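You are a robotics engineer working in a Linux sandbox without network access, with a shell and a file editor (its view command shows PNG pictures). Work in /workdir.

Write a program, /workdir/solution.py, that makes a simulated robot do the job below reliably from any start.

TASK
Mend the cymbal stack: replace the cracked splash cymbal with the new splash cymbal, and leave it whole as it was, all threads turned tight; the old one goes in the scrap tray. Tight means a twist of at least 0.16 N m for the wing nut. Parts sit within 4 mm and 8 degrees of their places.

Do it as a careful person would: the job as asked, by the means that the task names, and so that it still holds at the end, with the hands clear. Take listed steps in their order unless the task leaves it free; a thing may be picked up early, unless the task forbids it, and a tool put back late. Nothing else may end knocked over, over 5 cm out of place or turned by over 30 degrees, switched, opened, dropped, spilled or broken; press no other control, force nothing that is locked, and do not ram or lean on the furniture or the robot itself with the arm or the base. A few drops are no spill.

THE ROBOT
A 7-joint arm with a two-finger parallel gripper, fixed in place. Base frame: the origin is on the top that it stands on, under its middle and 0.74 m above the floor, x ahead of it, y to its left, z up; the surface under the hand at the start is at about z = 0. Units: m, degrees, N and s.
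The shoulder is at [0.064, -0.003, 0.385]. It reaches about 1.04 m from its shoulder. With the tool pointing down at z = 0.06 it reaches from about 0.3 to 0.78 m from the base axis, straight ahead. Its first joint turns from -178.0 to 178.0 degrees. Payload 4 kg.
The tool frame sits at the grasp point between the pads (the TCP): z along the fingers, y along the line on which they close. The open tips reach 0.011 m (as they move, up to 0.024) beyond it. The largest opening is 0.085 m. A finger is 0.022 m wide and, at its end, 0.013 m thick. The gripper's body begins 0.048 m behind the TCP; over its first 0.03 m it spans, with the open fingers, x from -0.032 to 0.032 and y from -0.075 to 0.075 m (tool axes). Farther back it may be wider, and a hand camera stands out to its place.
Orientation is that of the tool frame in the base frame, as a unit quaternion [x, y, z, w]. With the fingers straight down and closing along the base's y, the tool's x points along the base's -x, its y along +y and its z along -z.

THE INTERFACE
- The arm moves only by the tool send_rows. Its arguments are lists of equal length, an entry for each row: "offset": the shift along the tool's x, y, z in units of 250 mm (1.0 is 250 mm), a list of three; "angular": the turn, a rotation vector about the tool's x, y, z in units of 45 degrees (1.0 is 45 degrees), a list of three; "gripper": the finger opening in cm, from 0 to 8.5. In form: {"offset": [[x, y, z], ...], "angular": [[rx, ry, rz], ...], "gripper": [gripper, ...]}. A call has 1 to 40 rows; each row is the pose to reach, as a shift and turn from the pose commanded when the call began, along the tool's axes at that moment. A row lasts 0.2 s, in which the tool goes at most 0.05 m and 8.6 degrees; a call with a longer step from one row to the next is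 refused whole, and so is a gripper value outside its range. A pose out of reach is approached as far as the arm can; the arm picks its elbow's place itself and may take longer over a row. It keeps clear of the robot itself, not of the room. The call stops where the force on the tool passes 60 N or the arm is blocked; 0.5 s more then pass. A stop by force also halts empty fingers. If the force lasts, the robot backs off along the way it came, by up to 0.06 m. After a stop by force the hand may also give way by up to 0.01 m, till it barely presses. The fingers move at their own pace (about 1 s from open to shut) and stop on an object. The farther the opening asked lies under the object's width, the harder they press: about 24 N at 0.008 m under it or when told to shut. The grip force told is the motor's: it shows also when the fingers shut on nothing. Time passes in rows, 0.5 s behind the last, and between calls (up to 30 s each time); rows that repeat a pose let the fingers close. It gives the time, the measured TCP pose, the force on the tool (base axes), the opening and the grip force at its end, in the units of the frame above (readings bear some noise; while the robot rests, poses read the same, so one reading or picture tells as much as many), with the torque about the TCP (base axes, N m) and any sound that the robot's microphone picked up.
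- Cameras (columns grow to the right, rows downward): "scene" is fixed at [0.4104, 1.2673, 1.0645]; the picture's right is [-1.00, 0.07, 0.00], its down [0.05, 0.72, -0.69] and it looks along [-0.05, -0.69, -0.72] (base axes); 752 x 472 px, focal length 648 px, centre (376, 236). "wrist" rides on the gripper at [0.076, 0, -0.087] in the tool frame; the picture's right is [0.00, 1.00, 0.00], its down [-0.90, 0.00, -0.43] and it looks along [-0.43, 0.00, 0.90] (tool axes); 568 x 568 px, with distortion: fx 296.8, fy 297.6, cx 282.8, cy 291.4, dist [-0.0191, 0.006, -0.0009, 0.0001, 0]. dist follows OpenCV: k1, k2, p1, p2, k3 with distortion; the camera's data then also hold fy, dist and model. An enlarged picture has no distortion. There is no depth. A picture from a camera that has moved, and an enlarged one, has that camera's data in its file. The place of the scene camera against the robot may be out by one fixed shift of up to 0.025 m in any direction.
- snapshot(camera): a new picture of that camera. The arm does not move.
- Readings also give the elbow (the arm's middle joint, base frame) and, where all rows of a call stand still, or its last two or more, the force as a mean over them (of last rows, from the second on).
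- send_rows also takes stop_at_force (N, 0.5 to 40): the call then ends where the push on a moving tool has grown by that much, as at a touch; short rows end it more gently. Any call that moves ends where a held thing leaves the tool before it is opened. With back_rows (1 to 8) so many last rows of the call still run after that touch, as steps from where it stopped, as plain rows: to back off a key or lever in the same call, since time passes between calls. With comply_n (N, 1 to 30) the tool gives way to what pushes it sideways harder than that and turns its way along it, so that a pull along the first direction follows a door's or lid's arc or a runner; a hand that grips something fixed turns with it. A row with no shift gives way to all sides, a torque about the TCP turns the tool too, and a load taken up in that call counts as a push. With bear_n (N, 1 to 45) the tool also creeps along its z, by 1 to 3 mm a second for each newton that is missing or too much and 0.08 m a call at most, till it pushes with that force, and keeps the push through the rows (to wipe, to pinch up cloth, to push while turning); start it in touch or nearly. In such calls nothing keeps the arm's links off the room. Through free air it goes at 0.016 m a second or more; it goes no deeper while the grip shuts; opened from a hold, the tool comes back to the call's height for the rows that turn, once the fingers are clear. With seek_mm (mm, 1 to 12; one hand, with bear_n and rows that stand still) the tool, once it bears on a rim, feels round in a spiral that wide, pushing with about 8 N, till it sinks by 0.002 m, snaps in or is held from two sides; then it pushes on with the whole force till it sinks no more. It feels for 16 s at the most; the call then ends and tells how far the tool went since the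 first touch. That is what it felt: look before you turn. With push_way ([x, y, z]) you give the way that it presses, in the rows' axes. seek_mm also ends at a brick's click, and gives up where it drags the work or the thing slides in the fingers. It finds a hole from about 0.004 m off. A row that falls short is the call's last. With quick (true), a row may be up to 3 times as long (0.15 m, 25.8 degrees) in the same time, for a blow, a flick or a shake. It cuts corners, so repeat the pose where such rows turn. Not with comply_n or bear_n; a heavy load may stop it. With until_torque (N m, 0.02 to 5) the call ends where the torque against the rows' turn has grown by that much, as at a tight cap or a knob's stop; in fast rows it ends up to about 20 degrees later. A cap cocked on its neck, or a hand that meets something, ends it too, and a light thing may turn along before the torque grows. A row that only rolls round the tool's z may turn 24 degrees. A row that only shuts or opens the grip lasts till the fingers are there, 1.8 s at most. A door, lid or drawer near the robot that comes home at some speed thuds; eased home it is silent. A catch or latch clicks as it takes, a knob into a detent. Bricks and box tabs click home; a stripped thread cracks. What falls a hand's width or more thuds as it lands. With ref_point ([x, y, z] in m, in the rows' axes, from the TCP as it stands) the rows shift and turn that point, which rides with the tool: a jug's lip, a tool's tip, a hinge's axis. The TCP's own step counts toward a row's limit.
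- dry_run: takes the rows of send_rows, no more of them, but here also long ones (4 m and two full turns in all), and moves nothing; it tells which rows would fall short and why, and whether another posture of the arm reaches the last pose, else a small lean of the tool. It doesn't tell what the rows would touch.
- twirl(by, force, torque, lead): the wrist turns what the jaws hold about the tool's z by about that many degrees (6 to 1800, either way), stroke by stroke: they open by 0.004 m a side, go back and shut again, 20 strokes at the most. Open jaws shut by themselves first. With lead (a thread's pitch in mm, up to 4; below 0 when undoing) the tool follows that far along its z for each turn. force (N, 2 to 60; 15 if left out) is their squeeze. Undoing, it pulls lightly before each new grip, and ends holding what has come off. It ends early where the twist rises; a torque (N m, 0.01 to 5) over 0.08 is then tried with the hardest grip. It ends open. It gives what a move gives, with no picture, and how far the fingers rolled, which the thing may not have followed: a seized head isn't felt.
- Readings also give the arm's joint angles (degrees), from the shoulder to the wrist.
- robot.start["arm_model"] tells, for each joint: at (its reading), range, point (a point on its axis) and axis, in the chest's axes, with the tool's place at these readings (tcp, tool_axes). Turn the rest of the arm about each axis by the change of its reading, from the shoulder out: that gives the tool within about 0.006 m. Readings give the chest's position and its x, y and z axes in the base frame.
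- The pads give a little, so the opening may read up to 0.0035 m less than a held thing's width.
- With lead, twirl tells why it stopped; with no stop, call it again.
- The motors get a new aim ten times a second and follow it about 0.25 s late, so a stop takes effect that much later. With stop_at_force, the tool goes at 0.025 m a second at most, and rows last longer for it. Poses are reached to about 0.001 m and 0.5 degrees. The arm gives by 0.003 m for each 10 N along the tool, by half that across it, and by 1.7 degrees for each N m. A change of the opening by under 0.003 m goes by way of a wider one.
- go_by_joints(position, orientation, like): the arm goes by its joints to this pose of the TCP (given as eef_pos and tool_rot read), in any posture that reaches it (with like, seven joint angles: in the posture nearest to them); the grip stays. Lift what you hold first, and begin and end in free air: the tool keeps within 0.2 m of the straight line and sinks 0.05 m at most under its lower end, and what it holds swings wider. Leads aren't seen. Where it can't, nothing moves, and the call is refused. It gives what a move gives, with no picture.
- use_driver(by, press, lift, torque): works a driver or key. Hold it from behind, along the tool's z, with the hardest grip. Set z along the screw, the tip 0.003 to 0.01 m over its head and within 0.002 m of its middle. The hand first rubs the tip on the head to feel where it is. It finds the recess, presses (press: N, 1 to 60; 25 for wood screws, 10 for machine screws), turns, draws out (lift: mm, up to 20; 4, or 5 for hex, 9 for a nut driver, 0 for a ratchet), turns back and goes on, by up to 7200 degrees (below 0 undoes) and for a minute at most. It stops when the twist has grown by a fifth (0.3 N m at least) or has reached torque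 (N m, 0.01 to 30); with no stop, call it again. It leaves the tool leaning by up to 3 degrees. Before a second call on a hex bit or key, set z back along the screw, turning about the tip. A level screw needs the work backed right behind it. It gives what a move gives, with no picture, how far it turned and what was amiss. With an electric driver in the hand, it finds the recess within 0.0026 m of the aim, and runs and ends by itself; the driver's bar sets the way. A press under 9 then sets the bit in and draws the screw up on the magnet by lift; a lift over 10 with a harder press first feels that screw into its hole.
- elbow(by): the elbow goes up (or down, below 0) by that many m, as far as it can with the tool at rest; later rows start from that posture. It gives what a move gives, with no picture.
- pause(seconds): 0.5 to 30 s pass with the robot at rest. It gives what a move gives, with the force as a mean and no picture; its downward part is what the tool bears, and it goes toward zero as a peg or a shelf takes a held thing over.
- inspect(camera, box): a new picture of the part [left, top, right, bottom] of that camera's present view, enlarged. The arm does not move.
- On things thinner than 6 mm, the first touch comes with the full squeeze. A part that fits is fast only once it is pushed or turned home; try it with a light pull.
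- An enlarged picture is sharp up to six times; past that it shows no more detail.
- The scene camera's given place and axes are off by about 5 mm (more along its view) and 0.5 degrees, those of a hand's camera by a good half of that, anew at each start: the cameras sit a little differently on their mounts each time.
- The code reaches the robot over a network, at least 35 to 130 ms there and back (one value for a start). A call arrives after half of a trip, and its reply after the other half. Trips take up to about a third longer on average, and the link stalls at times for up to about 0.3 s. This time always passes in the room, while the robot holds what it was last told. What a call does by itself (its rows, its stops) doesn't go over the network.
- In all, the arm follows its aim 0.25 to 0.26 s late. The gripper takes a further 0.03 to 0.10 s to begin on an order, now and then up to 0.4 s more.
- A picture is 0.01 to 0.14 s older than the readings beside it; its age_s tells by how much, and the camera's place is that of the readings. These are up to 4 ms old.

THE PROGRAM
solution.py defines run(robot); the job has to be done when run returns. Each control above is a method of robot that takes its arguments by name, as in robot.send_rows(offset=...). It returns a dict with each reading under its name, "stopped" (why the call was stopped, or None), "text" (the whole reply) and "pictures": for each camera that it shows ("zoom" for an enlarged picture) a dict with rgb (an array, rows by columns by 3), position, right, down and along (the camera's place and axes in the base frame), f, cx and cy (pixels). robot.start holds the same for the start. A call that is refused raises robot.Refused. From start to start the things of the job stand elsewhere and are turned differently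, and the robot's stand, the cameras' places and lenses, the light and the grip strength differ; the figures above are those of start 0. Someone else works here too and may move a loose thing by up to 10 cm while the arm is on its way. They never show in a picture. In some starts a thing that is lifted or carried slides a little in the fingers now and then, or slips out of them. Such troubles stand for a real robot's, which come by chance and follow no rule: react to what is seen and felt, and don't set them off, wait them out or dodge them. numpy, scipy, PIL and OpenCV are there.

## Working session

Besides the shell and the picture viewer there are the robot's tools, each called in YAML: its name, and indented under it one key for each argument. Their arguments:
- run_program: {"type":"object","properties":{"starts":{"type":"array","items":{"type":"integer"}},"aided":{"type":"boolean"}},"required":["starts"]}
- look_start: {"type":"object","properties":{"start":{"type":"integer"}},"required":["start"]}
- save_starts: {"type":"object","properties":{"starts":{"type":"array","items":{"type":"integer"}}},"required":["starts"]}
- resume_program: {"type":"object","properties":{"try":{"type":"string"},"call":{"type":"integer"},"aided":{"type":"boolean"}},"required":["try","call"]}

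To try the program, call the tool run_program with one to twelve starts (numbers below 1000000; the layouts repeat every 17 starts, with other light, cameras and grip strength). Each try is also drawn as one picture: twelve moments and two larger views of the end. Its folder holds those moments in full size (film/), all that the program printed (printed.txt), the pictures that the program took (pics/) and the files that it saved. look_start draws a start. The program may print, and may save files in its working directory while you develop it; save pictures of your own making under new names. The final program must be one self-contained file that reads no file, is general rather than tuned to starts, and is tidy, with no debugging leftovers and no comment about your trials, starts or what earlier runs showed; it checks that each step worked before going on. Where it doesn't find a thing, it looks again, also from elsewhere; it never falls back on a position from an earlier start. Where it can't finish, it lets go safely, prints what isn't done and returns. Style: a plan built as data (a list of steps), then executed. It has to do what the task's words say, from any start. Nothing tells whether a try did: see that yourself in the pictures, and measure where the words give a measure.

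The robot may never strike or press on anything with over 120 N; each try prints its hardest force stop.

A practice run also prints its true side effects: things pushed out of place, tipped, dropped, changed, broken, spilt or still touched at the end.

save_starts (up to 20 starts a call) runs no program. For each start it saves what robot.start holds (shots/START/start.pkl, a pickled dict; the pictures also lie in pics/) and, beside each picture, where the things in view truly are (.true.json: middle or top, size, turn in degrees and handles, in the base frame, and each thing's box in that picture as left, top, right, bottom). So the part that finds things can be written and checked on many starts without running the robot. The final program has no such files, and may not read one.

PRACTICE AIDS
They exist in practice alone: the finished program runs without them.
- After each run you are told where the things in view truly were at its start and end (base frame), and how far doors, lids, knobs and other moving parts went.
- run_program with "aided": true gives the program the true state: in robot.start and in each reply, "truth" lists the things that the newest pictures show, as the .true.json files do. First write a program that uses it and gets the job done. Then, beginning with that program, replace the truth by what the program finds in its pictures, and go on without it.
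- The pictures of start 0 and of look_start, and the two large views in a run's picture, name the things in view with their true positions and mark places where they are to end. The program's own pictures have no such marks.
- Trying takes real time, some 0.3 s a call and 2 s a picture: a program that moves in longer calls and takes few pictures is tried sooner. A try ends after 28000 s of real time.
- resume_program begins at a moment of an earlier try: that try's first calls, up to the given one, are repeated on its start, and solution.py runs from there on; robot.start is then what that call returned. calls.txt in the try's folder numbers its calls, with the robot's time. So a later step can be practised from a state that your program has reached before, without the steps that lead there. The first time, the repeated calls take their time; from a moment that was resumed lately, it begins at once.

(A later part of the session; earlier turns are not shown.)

```bash
cd /workdir && cat src/a_head.py src/b_motion.py
```

```text
"""Mend the cymbal stack: swap the cracked splash for the new one and screw the stack up again.

The nut and the felt are handled from above.  The cymbals are wider than the jaws, so they are
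pinched by the rim with the hand on its side; the top felt rides along in the cup of the chime.
Units: m, degrees, N, N m.  Heights of parts are given above the table.
"""
import copy
import dataclasses
import itertools
import math
from dataclasses import dataclass

import cv2
import numpy as np
from scipy import ndimage, signal
from scipy.spatial.transform import Rotation

UP = np.array([0.0, 0.0, 1.0])

# The parts.
SPLASH_RADIUS, SPLASH_HEIGHT = 0.076, 0.017
CHIME_RADIUS, CHIME_HEIGHT, CHIME_FOOT = 0.054, 0.020, 0.0205
FELT_RADIUS, FELT_HEIGHT, FELT_BORE = 0.019, 0.012, 0.00525
HUB_RADIUS, HUB_HEIGHT, NUT_BORE = 0.011, 0.016, 0.0045
WING_RADIUS, WING_THICKNESS, NUT_HEIGHT = 0.025, 0.0044, 0.023
WING = np.array([(0.011, 0.0035), (0.022, 0.0105), (0.0245, 0.018), (0.021, 0.0225), (0.016, 0.0205), (0.011, 0.0155)])
SHEET = 0.0015
TRAY_HALF, TRAY_FLOOR, TRAY_RIM = 0.098, 0.004, 0.026
CHART_HEIGHT = 0.28
BRIM_OVER_EDGE = 0.022

# The heights at which their bores begin, and the rod.
HOLDER_SEAT, SPLASH_SEAT, FELT_SEAT, CHIME_SEAT, NUT_SEAT = 0.0805, 0.1075, 0.109, 0.121, 0.136
HOLDER_TOP, THREAD_TOP, ROD_TOP = 0.091, 0.144, 0.150
STAND_TIERS = [(0.06, 0.0, 0.016), (0.021, 0.0, SPLASH_SEAT), (0.005, 0.0, ROD_TOP)]
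HOLDER_TIERS = [(0.05, 0.0, 0.016), (0.019, 0.0, HOLDER_SEAT), (0.005, 0.0, HOLDER_TOP)]
THREAD_PITCH = 0.00125
TIGHT = 0.16

# The robot: its hand in tool axes, and its own stand in the base frame.
TIP_REACH, FINGER_HALF = 0.0235, 0.011
HAND_SPHERES = np.array([
    [0, 0, -0.115, 0.044], [0, 0, -0.075, 0.038], [0, 0.05, -0.055, 0.022], [0, -0.05, -0.055, 0.022],
    [0, 0.038, -0.012, 0.016], [0, -0.038, -0.012, 0.016], [0, 0, 0.008, 0.018],
    [0.08, 0, -0.098, 0.03], [-0.06, 0, -0.11, 0.03], [0.05, 0.02, -0.165, 0.032], [0.05, -0.02, -0.165, 0.032]])
PLATFORM = np.array([[-0.09, -0.11, 0.068], [0.12, 0.218, 0.102]])
PEDESTAL = [(np.array([0.064, 0.0]), 0.05, 0.07, 0.15), (np.zeros(2), 0.11, -1.0, 0.07)]
MAST = [(np.array([-0.058, 0.169]), 0.035, 0.07, 2.0), (np.array([-0.058, 0.169]), 0.085, 0.6, 2.0)]


class Trouble(Exception):
    """A step did not work out."""


class Slipped(Trouble):
    """The part is no longer in the fingers."""


# ----------------------------------------------------------------------------------------------
# Geometry

def ahead(heading):
    return np.array([math.cos(math.radians(heading)), math.sin(math.radians(heading)), 0.0])


def heading_of(vector):
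    return math.degrees(math.atan2(vector[1], vector[0]))


def at(place, z):
    return np.array([place[0], place[1], z])


def apart(a, b):
    return math.hypot(a[0] - b[0], a[1] - b[1])


def turn(vector):
    return Rotation.from_rotvec(vector, degrees=True).as_matrix()


def facing(heading, pitch=90.0, side=1):
    """Tool axes with the fingers pitched down along a heading, closing in that upright plane."""
    cos, sin = math.cos(math.radians(pitch)), math.sin(math.radians(pitch))
    z = ahead(heading) * cos - UP * sin
    y = side * (ahead(heading) * sin + UP * cos)
    return np.column_stack([np.cross(y, z), y, z])


def outside(*gaps):
    """Signed distance to a prism, from the signed distances along its separate directions."""
    gaps = np.stack(np.broadcast_arrays(*gaps))
    return np.linalg.norm(np.maximum(gaps, 0), axis=0) + np.minimum(gaps.max(0), 0)


def off_drums(points, drums):
    """Signed distance to the nearest of some upright drums (centre, radius, foot, top)."""
    z = points[..., 2]
    return np.min([outside(np.linalg.norm(points[..., :2] - centre, axis=-1) - radius, np.maximum(foot - z, z - top))
                   for centre, radius, foot, top in drums], axis=0)


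# ----------------------------------------------------------------------------------------------
# Kinematics and planning

class Chain:
    """The arm's kinematics, for many postures at once."""

    def __init__(self, start):
        model, chest = start["arm_model"], np.array(start["chest position"])
        self.zero = np.array(model["at"])
        self.limits = np.array(model["range"])
        self.points = np.array(model["point"]) + chest
        self.hinges = np.array(model["axis"]) / np.linalg.norm(model["axis"], axis=1)[:, None]
        self.tcp = np.array(model["tcp"]) + chest
        self.axes = np.array(model["tool_axes"]).T
        joints, _, tcp, axes = (value[0] for value in self.frames(np.zeros((1, 7))))
        self.shoulder, self.upright = at(joints[0], joints[1, 2]), axes
        self.upper, self.fore, self.hand = np.diff([joints[1, 2], joints[3, 2], joints[5, 2], tcp[2]])

    def frames(self, q):
        """Joint points, joint axes, TCP and tool axes of each posture."""
        rot, shift = np.tile(np.eye(3), (len(q), 1, 1)), np.zeros((len(q), 3))
        joints, hinges = [], []
        for i in range(7):
            joints.append(rot @ self.points[i] + shift)
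            hinges.append(rot @ self.hinges[i])
            rot = rot @ turn((q[:, i] - self.zero[i])[:, None] * self.hinges[i])
            shift = joints[-1] - rot @ self.points[i]
        return np.stack(joints, 1), np.stack(hinges, 1), rot @ self.tcp + shift, rot @ self.axes

    def follow(self, q, places, axes, rounds=4):
        """The nearest postures that reach the poses, and by how much they miss."""
        for _ in range(rounds):
            joints, hinges, tcp, tool = self.frames(q)
            twist = Rotation.from_matrix(axes @ tool.transpose(0, 2, 1)).as_rotvec()
            miss = np.hstack([places - tcp, 0.3 * twist])
            jac = np.concatenate([np.cross(hinges, tcp[:, None] - joints), 0.3 * hinges], axis=2)
            pull = np.linalg.solve(jac.transpose(0, 2, 1) @ jac + 1e-4 * np.eye(6), miss[..., None])
            q = q + np.clip(np.degrees(jac @ pull)[..., 0], -25, 25)
        return q, np.linalg.norm(miss, axis=1)

    def postures(self, places, axes, swivels):
        """Elbow-up postures for the poses, with the elbow swung aside by the given angles."""
        line = places - self.hand * axes[:, :, 2] - self.shoulder
        span = np.linalg.norm(line, axis=1)
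        line /= span[:, None]
        span = np.clip(span, 0.15, self.upper + self.fore - 0.005)
        lift = np.arccos((self.upper ** 2 + span ** 2 - self.fore ** 2) / (2 * self.upper * span))
        bend = 180 - np.degrees(np.arccos((self.upper ** 2 + self.fore ** 2 - span ** 2) / (2 * self.upper * self.fore)))
        hinge = np.cross(UP, line)
        hinge = Rotation.from_rotvec(line * np.radians(swivels)[:, None]).apply(hinge / np.linalg.norm(hinge, axis=1)[:, None])
        upper = Rotation.from_rotvec(-hinge * lift[:, None]).apply(line)
        arm = np.stack([np.cross(hinge, upper), hinge, upper], axis=2)
        wrist = (arm @ turn(bend[:, None] * np.array([0, 1.0, 0]))).transpose(0, 2, 1) @ axes @ self.upright.T
        q = np.column_stack([self.euler(arm) * [1, 1, -1], bend, self.euler(wrist) * [-1, 1, -1]])
        return self.follow(q, places, axes)

    @staticmethod
    def euler(m):
        return np.degrees(np.column_stack([np.arctan2(m[:, 1, 2], m[:, 0, 2]), np.arccos(np.clip(m[:, 2, 2], -1, 1)),
                                           np.arctan2(m[:, 2, 1], -m[:, 2, 0])]))

    def slack(self, q):
        """Degrees left to the nearest joint limit."""
        return np.minimum(q - self.limits[:, 0], self.limits[:, 1] - q).min(axis=1)

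    def spheres(self, q, load):
        """Centres and radii of spheres round the links, then round the hand and its load."""
        joints, _, tcp, tool = self.frames(q)
        links = [(1, 3, 0.056, (0.25, 0.45, 0.65, 0.82, 1)), (3, 5, 0.05, (0.2, 0.4, 0.6, 0.8, 1)), (5, 6, 0.045, (0.3, 0.6, 0.9))]
        centres = [joints[:, a] + k * (joints[:, b] - joints[:, a]) for a, b, _, ks in links for k in ks]
        radii = [radius for _, _, radius, ks in links for _ in ks]
        hand = np.vstack([HAND_SPHERES, load])
        centres = np.concatenate([np.stack(centres, 1), tcp[:, None] + hand[:, :3] @ tool.transpose(0, 2, 1)], axis=1)
        return centres, np.r_[radii, hand[:, 3]], len(radii)


class Room:
    """What the arm must keep clear of, and where the table is free."""

    CELL = 0.005

    def __init__(self):
        self.things = {}
        self.tray = self.wall = None
        self.cells = self.table_top = self.table_margin = self.tall_distance = self.unseen = None

    def chart(self, cells, table, floor, tall):
        """Takes in a map of bare table, open floor and tall things; away from the floor, a wall is taken to run along the table."""
        spots = cells[table]
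        normal = min((ahead(heading)[:2] for heading in range(180)), key=lambda way: np.ptp(spots @ way))
        beyond = np.sign((cells - spots.mean(0)) @ normal)
        normal *= 1 if beyond[tall].sum() >= beyond[floor].sum() else -1
        self.cells, self.wall = cells, (normal, (spots @ normal).max())
        outline = cv2.convexHull(np.argwhere(table)[:, ::-1].astype(np.int32))
        self.table_top = cv2.fillConvexPoly(np.zeros(table.shape, np.float32), outline, 1.0)
        self.table_margin = ndimage.distance_transform_edt(table) * self.CELL
        self.tall_distance = ndimage.distance_transform_edt(~tall) * self.CELL if tall.any() else np.ones(tall.shape)
        self.unseen = ndimage.uniform_filter((~table & ~floor).astype(float), 15)

    def note(self, name, place, tiers):
        """Takes in a round thing as tiers of (radius, foot, top)."""
        self.things[name] = [(np.array(place[:2]), *tier) for tier in tiers]

    def tiers(self, ignore):
        return [tier for name, tiers in self.things.items() if name not in ignore for tier in tiers]

    def lookup(self, grid, points):
        cells = (points[..., :2] - self.cells[0, 0]) / self.CELL
        return ndimage.map_coordinates(grid, [cells[..., 1], cells[..., 0]], order=1, mode="nearest")

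    def off_tray(self, points):
        centre, heading = self.tray
        local = np.abs((points[..., :2] - centre) @ turn(UP * heading)[:2, :2]) - TRAY_HALF
        return outside(local[..., 0], local[..., 1])

    def vacant(self, cells, ignore):
        """Where there is table or tray, and nothing that is known stands on it."""
        points = np.insert(cells, 2, 0.01, axis=-1)
        return (self.lookup(self.table_top, points) > 0.5) & (self.distance(points, ("tray", *ignore)) > 0.002)

    def screen(self, view, ignore):
        """The view without what the known things cover."""
        for centre, radius, foot, top in self.tiers(ignore):
            view.hide_drum(centre, radius + 0.002, foot, top)
        return view

    def distance(self, points, ignore=()):
        """Distance from each point to the nearest obstacle other than the table and the mast."""
        z = points[..., 2]
        gaps = [outside(*np.moveaxis(np.abs(points - PLATFORM.mean(0)) - np.ptp(PLATFORM, axis=0) / 2, -1, 0)),
                off_drums(points, PEDESTAL + self.tiers(ignore))]
        if self.tray is not None and "tray" not in ignore:
            gaps.append(outside(self.off_tray(points), z - TRAY_RIM))
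        if self.tall_distance is not None:
            gaps.append(outside(self.lookup(self.tall_distance, points), z - CHART_HEIGHT))
        if self.wall is not None:
            gaps.append(self.wall[1] - points[..., :2] @ self.wall[0])
        return np.min(gaps, axis=0)


@dataclass
class Station:
    """One way to do a bit of work: the poses that the hand passes, the first one in free air."""
    poses: list
    way: object = None
    cost: float = 0.0
    posture: np.ndarray = None


class Planner:
    """Chooses among stations and finds joint paths between them."""

    SWIVELS = (0, -12, 12, -25, 25, -40, 40)
    SQUEEZE = 40

    def __init__(self, chain, room):
        self.chain, self.room = chain, room
        self.load = np.zeros((0, 4))
        self.bumps = []

    def clearance(self, q, ignore=None):
        """Least gap of each posture.

        At work (ignore given) the hand may be at the table and the ignored things, and the arm steers its own elbow past the mast.
        """
        centres, radii, links = self.chain.spheres(q, self.load)
        arm, hand = centres[:, :links], centres[:, links:]
        gaps = np.hstack([self.room.distance(arm), self.room.distance(hand, ignore or ())]) - radii
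        table, mast = centres[..., 2] - radii, off_drums(centres, MAST) - radii
        if ignore is not None:
            table, mast[:, :links] = table[:, :links], np.maximum(mast[:, :links], -0.01)
        return np.hstack([gaps, table, mast]).min(axis=1)

    def rank(self, stations, now, ignore=()):
        """The stations that the arm can work at, each with its best posture, the best first; a tight squeeze comes last."""
        if not stations:
            return []
        count = len(self.SWIVELS)
        places = np.repeat([[pose[0] for pose in station.poses] for station in stations], count, axis=0)
        axes = np.repeat([[pose[1] for pose in station.poses] for station in stations], count, axis=0)
        swivels = np.tile(self.SWIVELS, len(stations))
        first, miss = self.chain.postures(places[:, 0], axes[:, 0], swivels)
        q, gap, slack, wrist = first, self.clearance(first), self.chain.slack(first), np.abs(first[:, 5])
        for i in range(1, places.shape[1]):
            swing = Rotation.from_matrix(axes[:, i] @ axes[:, i - 1].transpose(0, 2, 1)).as_rotvec(degrees=True)
            for k in (0.5, 1.0):
                place = places[:, i - 1] + k * (places[:, i] - places[:, i - 1])
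                q, off = self.chain.follow(q, place, turn(k * swing) @ axes[:, i - 1])
                miss, gap = np.maximum(miss, off), np.minimum(gap, self.clearance(q, ignore))
                slack, wrist = np.minimum(slack, self.chain.slack(q)), np.minimum(wrist, np.abs(q[:, 5]))
        cost = (np.repeat([station.cost for station in stations], count) + (np.maximum(0.045 - gap, 0) / 0.02) ** 2
                + (np.maximum(15 - slack, 0) / 8) ** 2 + (np.maximum(25 - wrist, 0) / 12) ** 2
                + (swivels / 35) ** 2 + np.abs(first - now).max(axis=1) / 300)
        wrists = places - self.chain.hand * axes[..., 2]
        for bump in self.bumps:
            cost += 30 * np.exp(-(np.linalg.norm(wrists - bump, axis=2).min(axis=1) / 0.15) ** 2)
        if self.room.unseen is not None:
            cost += 2 * (self.room.lookup(self.room.unseen, wrists) * (wrists[..., 2] < 0.3)).max(axis=1)
        cost += self.SQUEEZE * np.where(gap < -0.004, gap / -0.004, 0)
        cost[(miss > 0.002) | (gap < -0.02) | (slack < 0)] = np.inf
        ranked = []
        for i, station in enumerate(stations):
            best = i * count + np.argmin(cost[i * count:(i + 1) * count])
            if np.isfinite(cost[best]):
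                ranked.append(Station(station.poses, station.way, cost[best], first[best]))
        return sorted(ranked, key=lambda station: station.cost)

    def sweep(self, station):
        """Spheres (x, y, z, radius) round all that the arm passes at a station."""
        q, spheres = station.posture[None], []
        for place, axes in station.poses:
            q = self.chain.follow(q, place[None], axes[None], rounds=8)[0]
            centres, radii, _ = self.chain.spheres(q, self.load)
            spheres.append(np.c_[centres[0], radii])
        return np.vstack(spheres)

    def path(self, start, goal, level=None, roundabout=False):
        """Postures that lead from one to the other in the clear; a tool direction given as level stays near upright."""
        ends = np.array([start, goal])
        need = min(0.01 if roundabout else 0.02, self.clearance(ends).min() - 0.004)
        _, _, places, axes = self.chain.frames(ends)

        def fit(route):
            q = np.vstack([np.linspace(a, b, int(np.abs(a - b).max() / 2) + 2) for a, b in zip(route, route[1:])])
            tipped = level is not None and (self.chain.frames(q)[3] @ level)[:, 2].min() < math.cos(math.radians(28))
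            return not tipped and self.chain.slack(np.array(route[1:])).min() >= 0 and self.clearance(q).min() >= need

        routes = [[start, goal]]
        for height in (0.22, 0.26, 0.32, 0.38, 0.44):
            raised = np.column_stack([places[:, :2], np.maximum(places[:, 2], height)])
            a, b = self.chain.follow(ends, raised, axes, rounds=8)[0]
            routes += [[start, a, goal], [start, b, goal], [start, a, b, goal]]
        scatter = np.random.default_rng(0).normal(size=(150, 7)) * np.linspace(5, 30, 150)[:, None]
        routes += [[start, via, goal] for via in ends.mean(0) + scatter]
        if roundabout:
            firsts, lasts = ([via for via in end + scatter[::-2] if fit([end, via])][:16] for end in ends)
            routes += [[start, a, b, goal] for a, b in itertools.product(firsts, lasts)]
        return next((route[1:] for route in routes if fit(route)), None)

    def risk(self, route):
        """The cost of carrying a load along a route: it grows with how far and how high that goes."""
        places = self.chain.frames(np.vstack([np.linspace(a, b, 10) for a, b in zip(route, route[1:])]))[2]
        way, height = np.linalg.norm(np.diff(places, axis=0), axis=1).sum(), places[:, 2].max() - places[[0, -1], 2].max()
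        return (2 * way + 20 * height) * (len(self.load) > 0)


# ----------------------------------------------------------------------------------------------
# Moving

class Arm:
    """Moves in the base frame; place and axes are what was commanded, tcp and tool what is measured."""

    def __init__(self, robot, planner):
        self.robot, self.planner = robot, planner
        self.read(robot.start)
        self.place, self.axes = self.tcp, self.tool
        self.opening = 0.0 if self.squeeze > 5 else min(self.gap, 0.085)

    def read(self, reply):
        self.tcp, self.tool = np.array(reply["eef_pos"]), Rotation.from_quat(reply["tool_rot"]).as_matrix()
        self.force, self.torque = np.array(reply.get("mean force", reply["ft_force"])), np.array(reply["torque"])
        self.gap, self.squeeze = reply["finger_gap"], reply["gripper_force"]
        self.joints = np.array(reply["joint angles"])
        return reply

    def finish(self, reply, place, axes):
        """Takes in the reply to a move; True where the move ran to its end."""
        self.read(reply)
        why = reply["stopped"] or ""
        short = "out of reach" in reply["text"]
        if "asked" in why and np.allclose(axes, self.axes):
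            way = place - self.place
            self.place = self.place + way * np.clip((self.tcp - self.place) @ way / max(way @ way, 1e-9), 0, 1)
        else:
            self.place, self.axes = (self.tcp, self.tool) if why or short else (place, axes)
        if "left the tool" in why:
            raise Slipped("the part left the fingers")
        if why and "asked" not in why:
            self.planner.bumps.append(self.tcp - self.planner.chain.hand * self.tool[:, 2])
            raise Trouble(why)
        if short and np.linalg.norm(place - self.tcp) > 0.004 and not why:
            raise Trouble("a pose was out of reach")
        return not why

    def send(self, rows, **options):
        """Runs rows of (place, axes, opening)."""
        for i in range(0, len(rows), 40):
            batch = rows[i:i + 40]
            reply = self.robot.send_rows(
                offset=[(self.axes.T @ (place - self.place) / 0.25).tolist() for place, _, _ in batch],
                angular=[(Rotation.from_matrix(self.axes.T @ axes).as_rotvec(degrees=True) / 45).tolist() for _, axes, _ in batch],
                gripper=[100 * float(opening) for _, _, opening in batch], **options)
            self.opening = batch[-1][2]
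            if not self.finish(reply, *batch[-1][:2]):
                return False
        return True

    def line(self, place, axes=None, opening=None, step=0.03, angle=8.0):
        """Rows from the commanded pose straight to another."""
        axes = self.axes if axes is None else axes
        opening = self.opening if opening is None else opening
        swing = Rotation.from_matrix(self.axes.T @ axes).as_rotvec(degrees=True)
        count = max(1, math.ceil(max(np.linalg.norm(place - self.place) / step, np.linalg.norm(swing) / angle)))
        return [(self.place + k * (place - self.place), self.axes @ turn(k * swing), opening)
                for k in np.arange(1, count + 1) / count]

    def move(self, place, axes=None, opening=None, step=0.03, angle=8.0, rest=0, **options):
        rows = self.line(place, axes, opening, step, angle)
        return self.send(rows + rows[-1:] * rest, **options)

    def shift(self, by, **options):
        return self.move(self.place + by, **options)

    def grip(self, opening):
        self.move(self.place, opening=opening, rest=1)

    def settle(self, target, point=np.zeros(3), within=0.0005, tries=5):
        """Works the play out of the joints until a point that rides with the tool is at the target."""
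        for _ in range(tries):
            miss = target - self.tcp - self.tool @ point
            if np.linalg.norm(miss * [1, 1, 0.5]) < within:
                break
            self.shift(miss * (1.0 if np.linalg.norm(miss) > 0.003 else 0.65))

    def seek(self, force, width):
        """Bears on a rim and feels round for the hole in it."""
        self.read(self.robot.send_rows(offset=[[0, 0, 0]] * 3, angular=[[0, 0, 0]] * 3, gripper=[100 * self.opening] * 3,
                                       bear_n=force, seek_mm=1000 * width))
        self.place, self.axes = self.tcp, self.tool

    def go(self, stations, ignore=(), level=None):
        """Goes to the first pose of the best station that it finds a way to, and returns that station."""
        choices = []
        for roundabout, station in itertools.product((False, True), self.planner.rank(stations, self.joints, ignore)[:8]):
            if choices and (roundabout or station.cost >= min(choices)[0]):
                break
            route = self.planner.path(self.joints, station.posture, level, roundabout)
            if route is not None:
                choices.append((station.cost + self.planner.risk([self.joints] + route), len(choices), station, route))
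        if not choices:
            raise Trouble("no clear way for the arm")
        *_, station, route = min(choices)
        self.travel(route, station.poses[0])
        return station

    def travel(self, route, pose):
        legs, last = [], self.joints
        for posture in route:
            count = math.ceil((np.abs(posture - last) / [45, 45, 60, 45, 90, 60, 360]).max() + 1e-6)
            legs += list(np.linspace(last, posture, count + 1)[1:])
            last = posture
        _, _, places, axes = self.planner.chain.frames(np.array(legs))
        places[-1], axes[-1] = pose
        for posture, place, tool in zip(legs, places, axes):
            try:
                reply = self.robot.go_by_joints(position=place.tolist(), like=posture.tolist(),
                                                orientation=Rotation.from_matrix(tool).as_quat().tolist())
                self.finish(reply, place, tool)
            except self.robot.Refused:
                self.move(place, tool)
```

```bash
cd /workdir && sed -n 1,420p src/f_job.py
```

```text
# ----------------------------------------------------------------------------------------------
# The job

class Job:
    """The steps of the job, with what is known of where each part is."""

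    def __init__(self, robot):
        self.robot = robot
        self.room = Room()
        self.planner = Planner(Chain(robot.start), self.room)
        self.arm = Arm(robot, self.planner)
        self.eye = Eye(robot, self.arm)
        self.where = {NUT: "rod", TOP_FELT: "cup", CHIME: "rod", FELT: "rod", OLD: "rod", NEW: "holder"}
        self.places, self.lanes, self.sides = {}, {}, {}
        self.rod = self.hold = None
        self.doubted = np.zeros(3)
        self.stroke_end = self.turned = 0.0

    # Looking

    def look_down(self, place, height, radius=None, headings=range(0, 360, 30)):
        """A picture from so high above a place, with the fingers out of the way; from aslant where the arm cannot get over it."""
        def station(heading, slant):
            axes = facing(heading)
            tcp = height * UP + 0.12 * height * axes[:, 0] - axes @ self.eye.mount[0]
            return Station([(place + turn(slant) @ tcp, turn(slant) @ axes)], cost=np.linalg.norm(slant))

        slants = [0 * UP] + [20 * ahead(heading_of(place) + angle) for angle in range(0, 360, 90)]
        self.arm.go([station(heading, slant) for heading in headings for slant in slants])
        return self.eye.look() if radius is None else self.eye.look(place, radius)

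    def note(self, part, place):
        self.places[part] = place
        self.room.note(part.name, place, [(part.radius, 0.0, place[2] + part.top)])
        if self.where[part] == "holder":
            self.room.note("holder", place, HOLDER_TIERS)

    def forget(self, part):
        self.places.pop(part, None)
        self.room.things.pop(part.name, None)

    def note_stack(self):
        self.room.note("stack", self.rod, STAND_TIERS + [(part.radius, part.seat - SPLASH_HEIGHT, part.seat + part.top)
                                                         for part, where in self.where.items() if where == "rod"])

    def note_tray(self, sighting):
        if sighting.score < 0.45:
            raise Trouble("the scrap tray is not to be seen")
        self.room.tray = sighting.place[:2], sighting.heading

    def lookouts(self):
        """Places over which the stack may be in view, the most likely first."""
        start, scene = at(self.arm.tcp, 0.0), self.eye.room()
        guesses = sorted((STACK_LOOK.spot(view, start, 0.45) for view in (self.eye.whole, scene)), key=lambda guess: -guess.score)
        tray = spot_tray([scene], start)
        middle = (start + tray.place) / 2 if tray.score > 0.3 else start
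        places = [guess.place for guess in guesses if guess.score > 0.3] + [middle]
        places += [turn(UP * angle) @ middle for angle in (15, -15, 30, -30)]
        return [place * np.clip(np.linalg.norm(place), 0.42, 0.6) / np.linalg.norm(place) for place in places]

    def survey(self):
        lookouts = self.lookouts()
        self.arm.move(at(self.arm.tcp, max(self.arm.tcp[2], 0.43)), opening=0.085)
        for place in lookouts:
            first = self.look_down(place, 0.53, headings=[heading_of(place), heading_of(place) + 180])
            stack = STACK_LOOK.spot(first, place, 0.35)
            if stack.score > 0.6:
                break
        else:
            raise Trouble("the cymbal stack is not to be seen")
        self.rod = stack.place
        self.note_stack()
        heading = heading_of(first.tool[:, 1])
        views = [first] if apart(place, self.rod) < 0.06 else [first, self.look_down(self.rod, 0.53, headings=[heading])]
        views.append(self.look_down(self.rod, 0.53, headings=[heading + 180]))
        for view in views:
            view.hide_drum(self.rod, SPLASH_RADIUS + 0.006, 0.085, 0.115)
        cells, table, floor, chart = map_table(views, self.rod)
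        if table.sum() * Room.CELL ** 2 < 0.08:
            raise Trouble("the table is not to be made out")
        self.room.chart(cells, table, floor, chart)
        self.note_tray(spot_tray(views, self.rod))
        new = likeliest(NEW_LOOK.spot(view, self.rod, 0.45, HOLDER_SEAT, lambda cells: np.linalg.norm(cells - self.rod[:2], axis=2) > 0.1)
                        for view in views)
        if new.score < 0.6:
            raise Trouble("the new splash is not to be seen")
        self.note(NEW, new.place)

    def measure(self):
        """Finds the rod and the hand camera's true mount from close pictures of the stack."""
        chime, heading = at(self.rod, CHIME_SEAT + CHIME_HEIGHT), heading_of(self.arm.tool[:, 1])
        rounds = []
        for swing, sense in itertools.product((0, 30, -30), (1, -1)):
            shots = [(0, [0.04, 0, 0.13]), (90, [0.05, 0.045, 0.09]), (180, [0.05, -0.045, 0.09]), (180, [0.01, 0, 0.065])]
            rounds.append(Station([(chime - facing(heading + swing + sense * angle) @ seen, facing(heading + swing + sense * angle))
                                   for angle, seen in shots]))
        views = []
        for pose in self.arm.go(rounds).poses:
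            self.arm.move(*pose, rest=1)
            views.append(self.eye.look(chime - 0.02 * UP, 0.075))
        self.eye.mount, rod, agreement = calibrate(views, self.eye.mount, self.rod)
        if agreement < 0.62:
            raise Trouble("the pictures of the stack do not agree")
        self.rod = rod
        self.note_stack()

    def sight_stack(self, view):
        """Makes sure that the stand is where it was, by the topmost cymbal or felt on it."""
        top = next((part for part in (CHIME, FELT, OLD, NEW) if self.where[part] == "rod"), None)
        look = top.look if isinstance(top, Dish) else SEATED_FELT_LOOK
        here, sighting = (look.spot(view, self.rod, half, top.seat if top else SPLASH_SEAT - FELT_HEIGHT) for half in (0.005, 0.11))
        if sighting.score > max(0.55, here.score + 0.25):
            self.rod = at(look.refine(self.eye.look(sighting.place, 1.4 * look.rims[0][0]), sighting.place), 0.0)
            self.note_stack()
            raise Trouble("the stand is no longer where it was")

    def make_out(self, part, view, near, perched):
        """The part as a picture shows it; where it is not right at the place, the likeliest spot is looked at enlarged."""
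        ignore = (part.name, self.where[part])

        def free(cells):
            if perched:
                return np.abs(np.linalg.norm(cells - near[:2], axis=2) - 0.034) < 0.029
            return self.room.vacant(cells, ignore)

        def screened(view):
            if self.where[FELT] == "rod" and self.where[CHIME] != "rod":
                view.hide_drum(self.rod, FELT_RADIUS + 0.002, FELT_SEAT, CHIME_SEAT)
            return view if perched else self.room.screen(view, ignore)

        sighting = Sighting(near, 0.0) if perched else part.look.spot(view, near, 0.01, near[2], self.others(part))
        if sighting.score < 0.6:
            looks, view = part.rests if isinstance(part, Knob) else [part.look], screened(view)
            guess = likeliest(look.spot(view, near, 0.07 if perched else 0.125, near[2], free) for look in looks)
            view = screened(self.eye.look(guess.place, part.radius + 0.03))
            sighting = likeliest(look.spot(view, guess.place, 0.015, near[2], free) for look in looks)
        if perched and part is NUT:
            sighting.score -= 0.04
        elif not (perched or sighting.tilt):
            sighting.place = part.look.refine(view, sighting.place)
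        return sighting

    def others(self, part):
        """Tells for cells whether they are clear of the middles of the other loose parts."""
        places = [self.rod] + [place for other, place in self.places.items() if other is not part and self.where[other] == "table"]
        return lambda cells: np.min([np.linalg.norm(cells - place[:2], axis=2) for place in places], axis=0) > 0.025

    def perches(self):
        """The tops of the cymbals, on which a small part may come to lie."""
        stack = [at(self.rod, NUT_SEAT if self.where[CHIME] == "rod" else SPLASH_SEAT - 0.008)]
        return [at(self.places[CHIME], FELT_HEIGHT)] + stack if self.where[CHIME] == "table" else stack

    def locate(self, part):
        """Looks for a loose part where it was left, from the other side, on the cymbals, and then from high up all over the table."""
        last = at(self.places[part], HOLDER_SEAT if self.where[part] == "holder" else 0.0)
        cells = grid(last, 0.34, 0.17).reshape(-1, 2)
        cells = sorted(cells[self.room.lookup(self.room.table_top, cells) > 0.5], key=lambda cell: apart(cell, last))
        perches = [(place, 0.26, True) for place in self.perches() if self.where[part] == "astray"]
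        nearby = [(last, 0.34, False)] * 2
        lookouts = (perches + nearby if part is TOP_FELT else nearby + perches) + [(at(cell, last[2]), 0.5 - last[2], False) for cell in cells]
        doubtful, sure = (0.39, 0.44) if part is NUT else (0.42, 0.5)
        sighting, before = Sighting(last, 0.0), None
        for near, height, perched in lookouts:
            about = round(heading_of(self.arm.tool[:, 1])) + 180
            headings, before = range(about - 90, about + (91 if near is before else 270), 30), near
            try:
                view = self.look_down(near, height, (0.07 if perched else 0.125) + part.radius, headings)
            except Trouble:
                continue
            sighting = likeliest([sighting, self.make_out(part, view, near, perched)])
            if sighting.score > sure:
                break
        if sighting.score < doubtful:
            raise Trouble(f"the {part.name} is not to be seen")
        self.note(part, sighting.place)
        return sighting

    def confirm(self, part, place):
        """A last close look before the fingers go to a part; a place that has been checked anew is trusted."""
        view = self.eye.look(place + part.top * UP / 2, part.radius + 0.025)
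        seen, share = part.fit(view, place, np.eye(3), np.eye(3), (0.002, 0.002, 0.0005, 0.7, 0.7, 0.1))
        if share > 0.55 and apart(seen, place) < 0.004:
            return at(seen, place[2])
        if apart(place, self.doubted) < 0.003:
            return place
        self.doubted = place
        if self.where[part] == "rod":
            self.sight_stack(self.look_down(place, 0.3))
        raise Trouble(f"the {part.name} may no longer be where it was")

    def fit_hold(self, part, view, spread, inset=0 * UP):
        """Corrects where the held bore is between the pads by a part that lies so far from it; False where that is not seen."""
        tool = self.arm.tool
        trials = [(x, 0, z) for x in (0, -0.005, 0.005, -0.01, 0.01) for z in (0, spread[2])]
        seen, share = part.fit(view, self.bore() + tool @ inset, tool @ self.hold.axes, tool, spread, trials)
        if share > 0.77:
            self.hold.bore += (tool.T @ (seen - self.bore()) - inset) * [1, 0, 1]
        return share > 0.77

    def sight_hold(self):
        """Looks how the part sits in the fingers; for the chime with its felt, True only where that lies flat in the cup."""
        part = self.hold.part
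        view = self.eye.look(self.bore(), part.radius * 1.25 + 0.012)
        if isinstance(part, Knob):
            return self.fit_hold(part, view, (0.003, 0.0005, 0.003, 0.5, 4.0, 0.3))
        if part is not CHIME:
            return self.fit_hold(part, view, (0.005, 0.001, 0.0003, 1.2, 0.3, 1.2))
        spread = (0.005, 0.001, 0.005, 1.2, 0.3, 1.2)
        self.fit_hold(CHIME, view, spread)
        return self.where[TOP_FELT] != "cup" or self.fit_hold(FELT, view.reds(), spread, SHEET * self.hold.axes[:, 2] + [0, 0, 0.0006])

    # Holding

    def took(self, hold):
        self.hold, self.where[hold.part] = hold, "hand"
        self.planner.load = hold.part.spheres(hold)
        self.forget(hold.part)
        self.note_stack()

    def left(self, where):
        self.where[self.hold.part] = where
        self.hold, self.planner.load = None, np.zeros((0, 4))
        self.note_stack()

    def holds(self, grasp):
        return self.arm.squeeze > 5 and grasp.gaps[0] < self.arm.gap < grasp.gaps[1]

    def shut_on(self, part, grasp):
        self.arm.grip(grasp.shut)
        if not self.holds(grasp):
            self.arm.grip(max(grasp.opened, 0.062))
            self.arm.shift(-0.05 * self.arm.axes[:, 2])
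            raise Trouble(f"the fingers missed the {part.name}")

    def check_hold(self):
        if not self.holds(self.hold.grasp):
            raise Slipped(f"the {self.hold.part.name} is not in the fingers")

    def bore(self):
        return self.arm.tcp + self.arm.tool @ self.hold.bore

    def sink(self, height, step, force=3.0):
        """Lowers the held part till its bore is at that height; False where it touched on the way."""
        return self.arm.shift((height - self.bore()[2]) * UP, step=step, stop_at_force=force)

    def lift(self, height):
        self.arm.shift(max(height - self.bore()[2], 0.0) * UP, step=0.01)
        self.check_hold()

    # Taking

    def take_knob(self, part):
        """Grips a part from above; where the place is tight, or the part has tumbled, with the hand leaning."""
        seated = self.where[part] == "rod"
        sighting = Sighting(at(self.rod, part.seat), 1.0) if seated else self.locate(part)
        raised = sighting.place[2] > 0
        under = "stack" if sighting.place[2] > CHIME_HEIGHT else CHIME.name if raised else "tray"
        stations = part.stations(sighting, (0,) if raised else (0, 12, -12, 25, -25, 35, 45))
        for station in stations:
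            grip, axes = station.poses[1]
            tips = grip + TIP_REACH * axes[:, 2] + np.outer((1, -1), axes[:, 1]) * (station.way.grasp.opened / 2 + 0.005)
            station.cost += 30 * max(1 - np.abs(self.room.off_tray(tips) + 0.002).min() / 0.02, 0)
            if raised and not seated:
                station.way.makeshift = True
                station.cost += 100 * (abs((self.rod - grip) @ axes[:, 0]) < FINGER_HALF + 0.006)
        station = self.arm.go(stations, ignore=(part.name, under))
        (ready, axes), (grip, _), hold = *station.poses, station.way
        self.arm.move(ready, opening=hold.grasp.opened)
        if seated or not (raised or sighting.tilt):
            grip = grip + self.confirm(part, sighting.place) - sighting.place
        self.arm.move(grip - 0.03 * axes[:, 2], stop_at_force=4)
        if not self.arm.move(grip, step=0.004, stop_at_force=4):
            if self.arm.tcp[2] - grip[2] > 0.007:
                self.arm.move(ready)
                raise Trouble(f"the fingers touched something on the way to the {part.name}")
            grip = at(grip, self.arm.tcp[2] + 0.004)
        self.arm.settle(grip)
        self.shut_on(part, hold.grasp)
        hold.bore += axes.T @ (grip - self.arm.tcp) * [1, 0, 1]
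        self.took(hold)
        self.arm.move(ready, step=0.01)
        self.check_hold()

    def pinches(self, dish, where, place, sides=(1, -1), step=6):
        """Stations at the rim of a cymbal; a steeper hand spares the wrist, but tilts the cymbal more."""
        pitches = {"rod": (16.0,) if dish is CHIME else (-3.0, 3.0), "holder": (3.0, 9.0, 15.0, 21.0), "table": (40.0,)}[where]
        pinches = [Pinch(dish, place, heading_of(place) + swing, pitch, side, 0.009 if where == "table" else dish.lead)
                   for swing in range(-150, 151, step) for pitch in pitches for side in sides]
        return [Station(pinch.poses(), pinch, (pinch.pitch - pitches[0]) / (4 if where == "rod" else 8)
                        + 3 * (pinch.side != self.sides.get(dish, pinch.side))) for pinch in pinches]

    def take_dish(self, dish):
        where = self.where[dish]
        if where != "rod":
            self.locate(dish)
        place = at(self.rod, dish.seat) if where == "rod" else self.places[dish]
        self.arm.move(self.arm.place, opening=0.022)
        pinch = self.arm.go(self.pinches(dish, where, place), ignore=("stack",) if where == "rod" else (dish.name, where)).way
        self.confirm(dish, place)
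        ready = pinch.row(0, 0.022, slack=0.003, back=0.033)
        self.arm.move(*pinch.row(0, 0.022, slack=0.003, back=0.04, up=0.012))
        arrived = self.arm.move(*ready, step=0.004, stop_at_force=4)
        if arrived:
            self.arm.settle(ready[0])
            play = self.arm.place - ready[0]
            arrived = self.arm.move(pinch.row(0, 0.022, slack=0.003)[0] + play, step=0.004, stop_at_force=3)
        if not arrived:
            self.arm.move(*pinch.row(0, 0.022, back=0.045, up=0.004))
            self.arm.shift(0.04 * UP)
            raise Trouble(f"the fingers touched something on the way to the {dish.name}")
        rows = [pinch.row(tilt, 0.022) for tilt in np.linspace(0, pinch.tilt, int(pinch.tilt / 2.5) + 2)]
        rows += [pinch.row(pinch.tilt, opening) for opening in (0.017, 0.012, 0.012, 0.007, 0.0, 0.0, 0.0)]
        self.arm.send([(place + play, axes, opening) for place, axes, opening in rows])
        if not self.holds(BY_RIM):
            self.leave_rim(pinch)
            raise Trouble(f"the fingers missed the {dish.name}")
        self.took(pinch.hold())
        if where == "table" and self.overhang(dish, place) > 0:
            self.arm.shift(0.008 * UP + self.overhang(dish, place) * ahead(heading_of(place - self.rod)), step=0.01)
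        self.lift(place[2] + 0.08)

    def overhang(self, part, place):
        """How far the splash on the stand reaches over a part on the table, with some room to spare."""
        return SPLASH_RADIUS + part.radius + 0.012 - apart(place, self.rod)

    # Putting down

    def leave_rim(self, pinch):
        """Lets a pinched cymbal rock down on what it touches, and draws the fingers out."""
        play = self.arm.place - pinch.row(pinch.tilt, 0.0)[0]
        rows = [pinch.row(pinch.tilt, 0.013)] * 2
        rows += [pinch.row(tilt, 0.013) for tilt in np.linspace(pinch.tilt, 0, int(pinch.tilt / 2.5) + 2)]
        opening = 0.013 if pinch.place[2] < 0.01 else 0.022
        rows += [pinch.row(0, opening, slack=0.004, back=back) for back in (0, 0, 0.005, 0.01, 0.015, 0.02, 0.03, 0.04)]
        self.arm.send([(place + play, axes, opening) for place, axes, opening in rows])
        self.arm.move(pinch.row(0, opening, back=0.045, up=0.04)[0])

    def free_spots(self, part):
        """Places on the bare table round the stack, each with a cost that grows as it gets cramped, far or in the way."""
        cells = grid(self.rod, 0.35, 0.025).reshape(-1, 2)
        gap = np.min([self.room.distance(np.insert(cells, 2, z, axis=1)) for z in (0.01, SPLASH_SEAT)], axis=0) - part.radius
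        margin = self.room.lookup(self.room.table_margin, cells) - part.radius
        room = np.minimum(gap, margin + (BRIM_OVER_EDGE if part is CHIME else 0.0))
        cost = (np.maximum(0.07 - np.minimum(gap, margin), 0) / 0.03) ** 2 + (np.linalg.norm(cells - self.rod[:2], axis=1) / 0.25) ** 2
        for user, lane in self.lanes.items():
            if user is not part:
                aside = np.linalg.norm(cells[:, None] - lane[:, :2], axis=2) - part.radius
                cost += (np.maximum(0.04 - (outside(aside, lane[:, 2] - part.top) - lane[:, 3]).min(axis=1), 0) / 0.02) ** 2
        return [(at(cells[i], 0.0), cost[i]) for i in np.argsort(cost) if room[i] > 0.012]

    def chime_stations(self, sides):
        return [Station(station.poses[::-1], dataclasses.replace(station.way, lead=CHIME.lead), cost)
                for spot, cost in self.free_spots(CHIME)[:60] for station in self.pinches(CHIME, "table", spot, sides, 20)]

    def knob_stations(self):
        tools = [turn(angle * UP) @ self.hold.axes.T for angle in range(0, 360, 45)]
        return [Station([(spot + rise * UP - tool @ self.hold.bore, tool) for rise in (0.06, 0.0)],
                        cost=cost + 10 * self.hold.makeshift * apart(spot, self.arm.tcp))
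                for spot, cost in self.free_spots(self.hold.part)[:30] for tool in tools]

    def lane(self, station):
        return np.vstack([self.planner.sweep(station), [*station.way.place, station.way.dish.radius]])

    def reserve(self):
        """Chooses which way up the hand takes each cymbal, and notes the lanes in which nothing should be parked."""
        def ends(dish, sides):
            yield self.pinches(dish, "rod", at(self.rod, dish.seat), sides), ("stack",)
            if dish is OLD:
                yield self.tray_stations(sides), ("tray", "stack")
            elif dish is NEW:
                yield self.pinches(NEW, "holder", self.places[NEW], sides), (NEW.name, "holder", "stack")
            else:
                yield self.chime_stations(sides), ()

        for dish in (OLD, NEW, CHIME):
            options = [sum((self.planner.rank(stations, self.arm.joints, ignore)[:1] for stations, ignore in ends(dish, [side])), [])
                       for side in (1, -1)]
            best = min(options, key=lambda option: (-len(option), sum(station.cost for station in option)))
            if best:
                self.sides[dish], self.lanes[dish] = best[0].way.side, np.vstack([self.lane(station) for station in best])

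    def park(self):
        part, grasp = self.hold.part, self.hold.grasp
        if part in (OLD, NEW):
            stations = [station for spot, cost in self.free_spots(part)[:20] for station in self.lay_stations(spot, (self.hold.side,), 30, cost)]
            return self.lay(self.arm.go(stations), "table")
        stations = self.chime_stations((self.hold.side,)) if part is CHIME else self.knob_stations()
        station = self.arm.go(stations, ignore=(), level=self.level())
        self.sink(0.016, 0.02, 6)
        if not any(not self.sink(-0.014, 0.002) and self.bore()[2] < (0.018 if part is CHIME else 0.011) for _ in range(4)):
            self.room.note(f"something under the {part.name}", self.bore(), [(0.04, 0.0, TRAY_RIM)])
            self.lift(0.07)
            raise Trouble(f"the {part.name} did not come down on the table")
        place = station.way.place if part is CHIME else at(self.bore(), 0.0)
        self.left("table")
        if part is CHIME:
            self.lanes[part] = self.lane(station)
            self.leave_rim(station.way)
        else:
            self.arm.grip(grasp.opened)
            self.arm.shift(0.065 * UP)
        self.note(part, place)

    def level(self):
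        """The tool direction that has to stay upright while the part is carried."""
        return self.hold.axes[:, 2] if self.hold.part is CHIME else None

    def lay_stations(self, place, sides, step, cost=0.0, offset=0 * UP):
        """Ways to bring the far edge of a held splash down, so that it comes to lie at a place; an offset is come in from."""
        stations = []
        for heading, pitch, side in itertools.product(range(0, 360, step), (22.0, 17.0), sides):
            pinch = Pinch(LYING, place + offset + 0.003 * ahead(heading), heading, pitch, side, OLD.lead)
            touch, ramp = pinch.row(pinch.tilt, 0.0)[0], pinch.ramp()
            way = [touch + 0.07 * UP - 0.03 * ahead(heading) + 5 * offset, touch + 0.012 * UP + 2.5 * offset, touch + 0.007 * UP]
            if offset @ ahead(heading) < 0.001:
                poses = [(spot, pinch.axes) for spot in way] + [ramp[i][:2] for i in (6, -4, -1)]
                stations.append(Station(poses, pinch, cost + (22 - pitch) / 3))
        return stations

    def tray_stations(self, sides):
```

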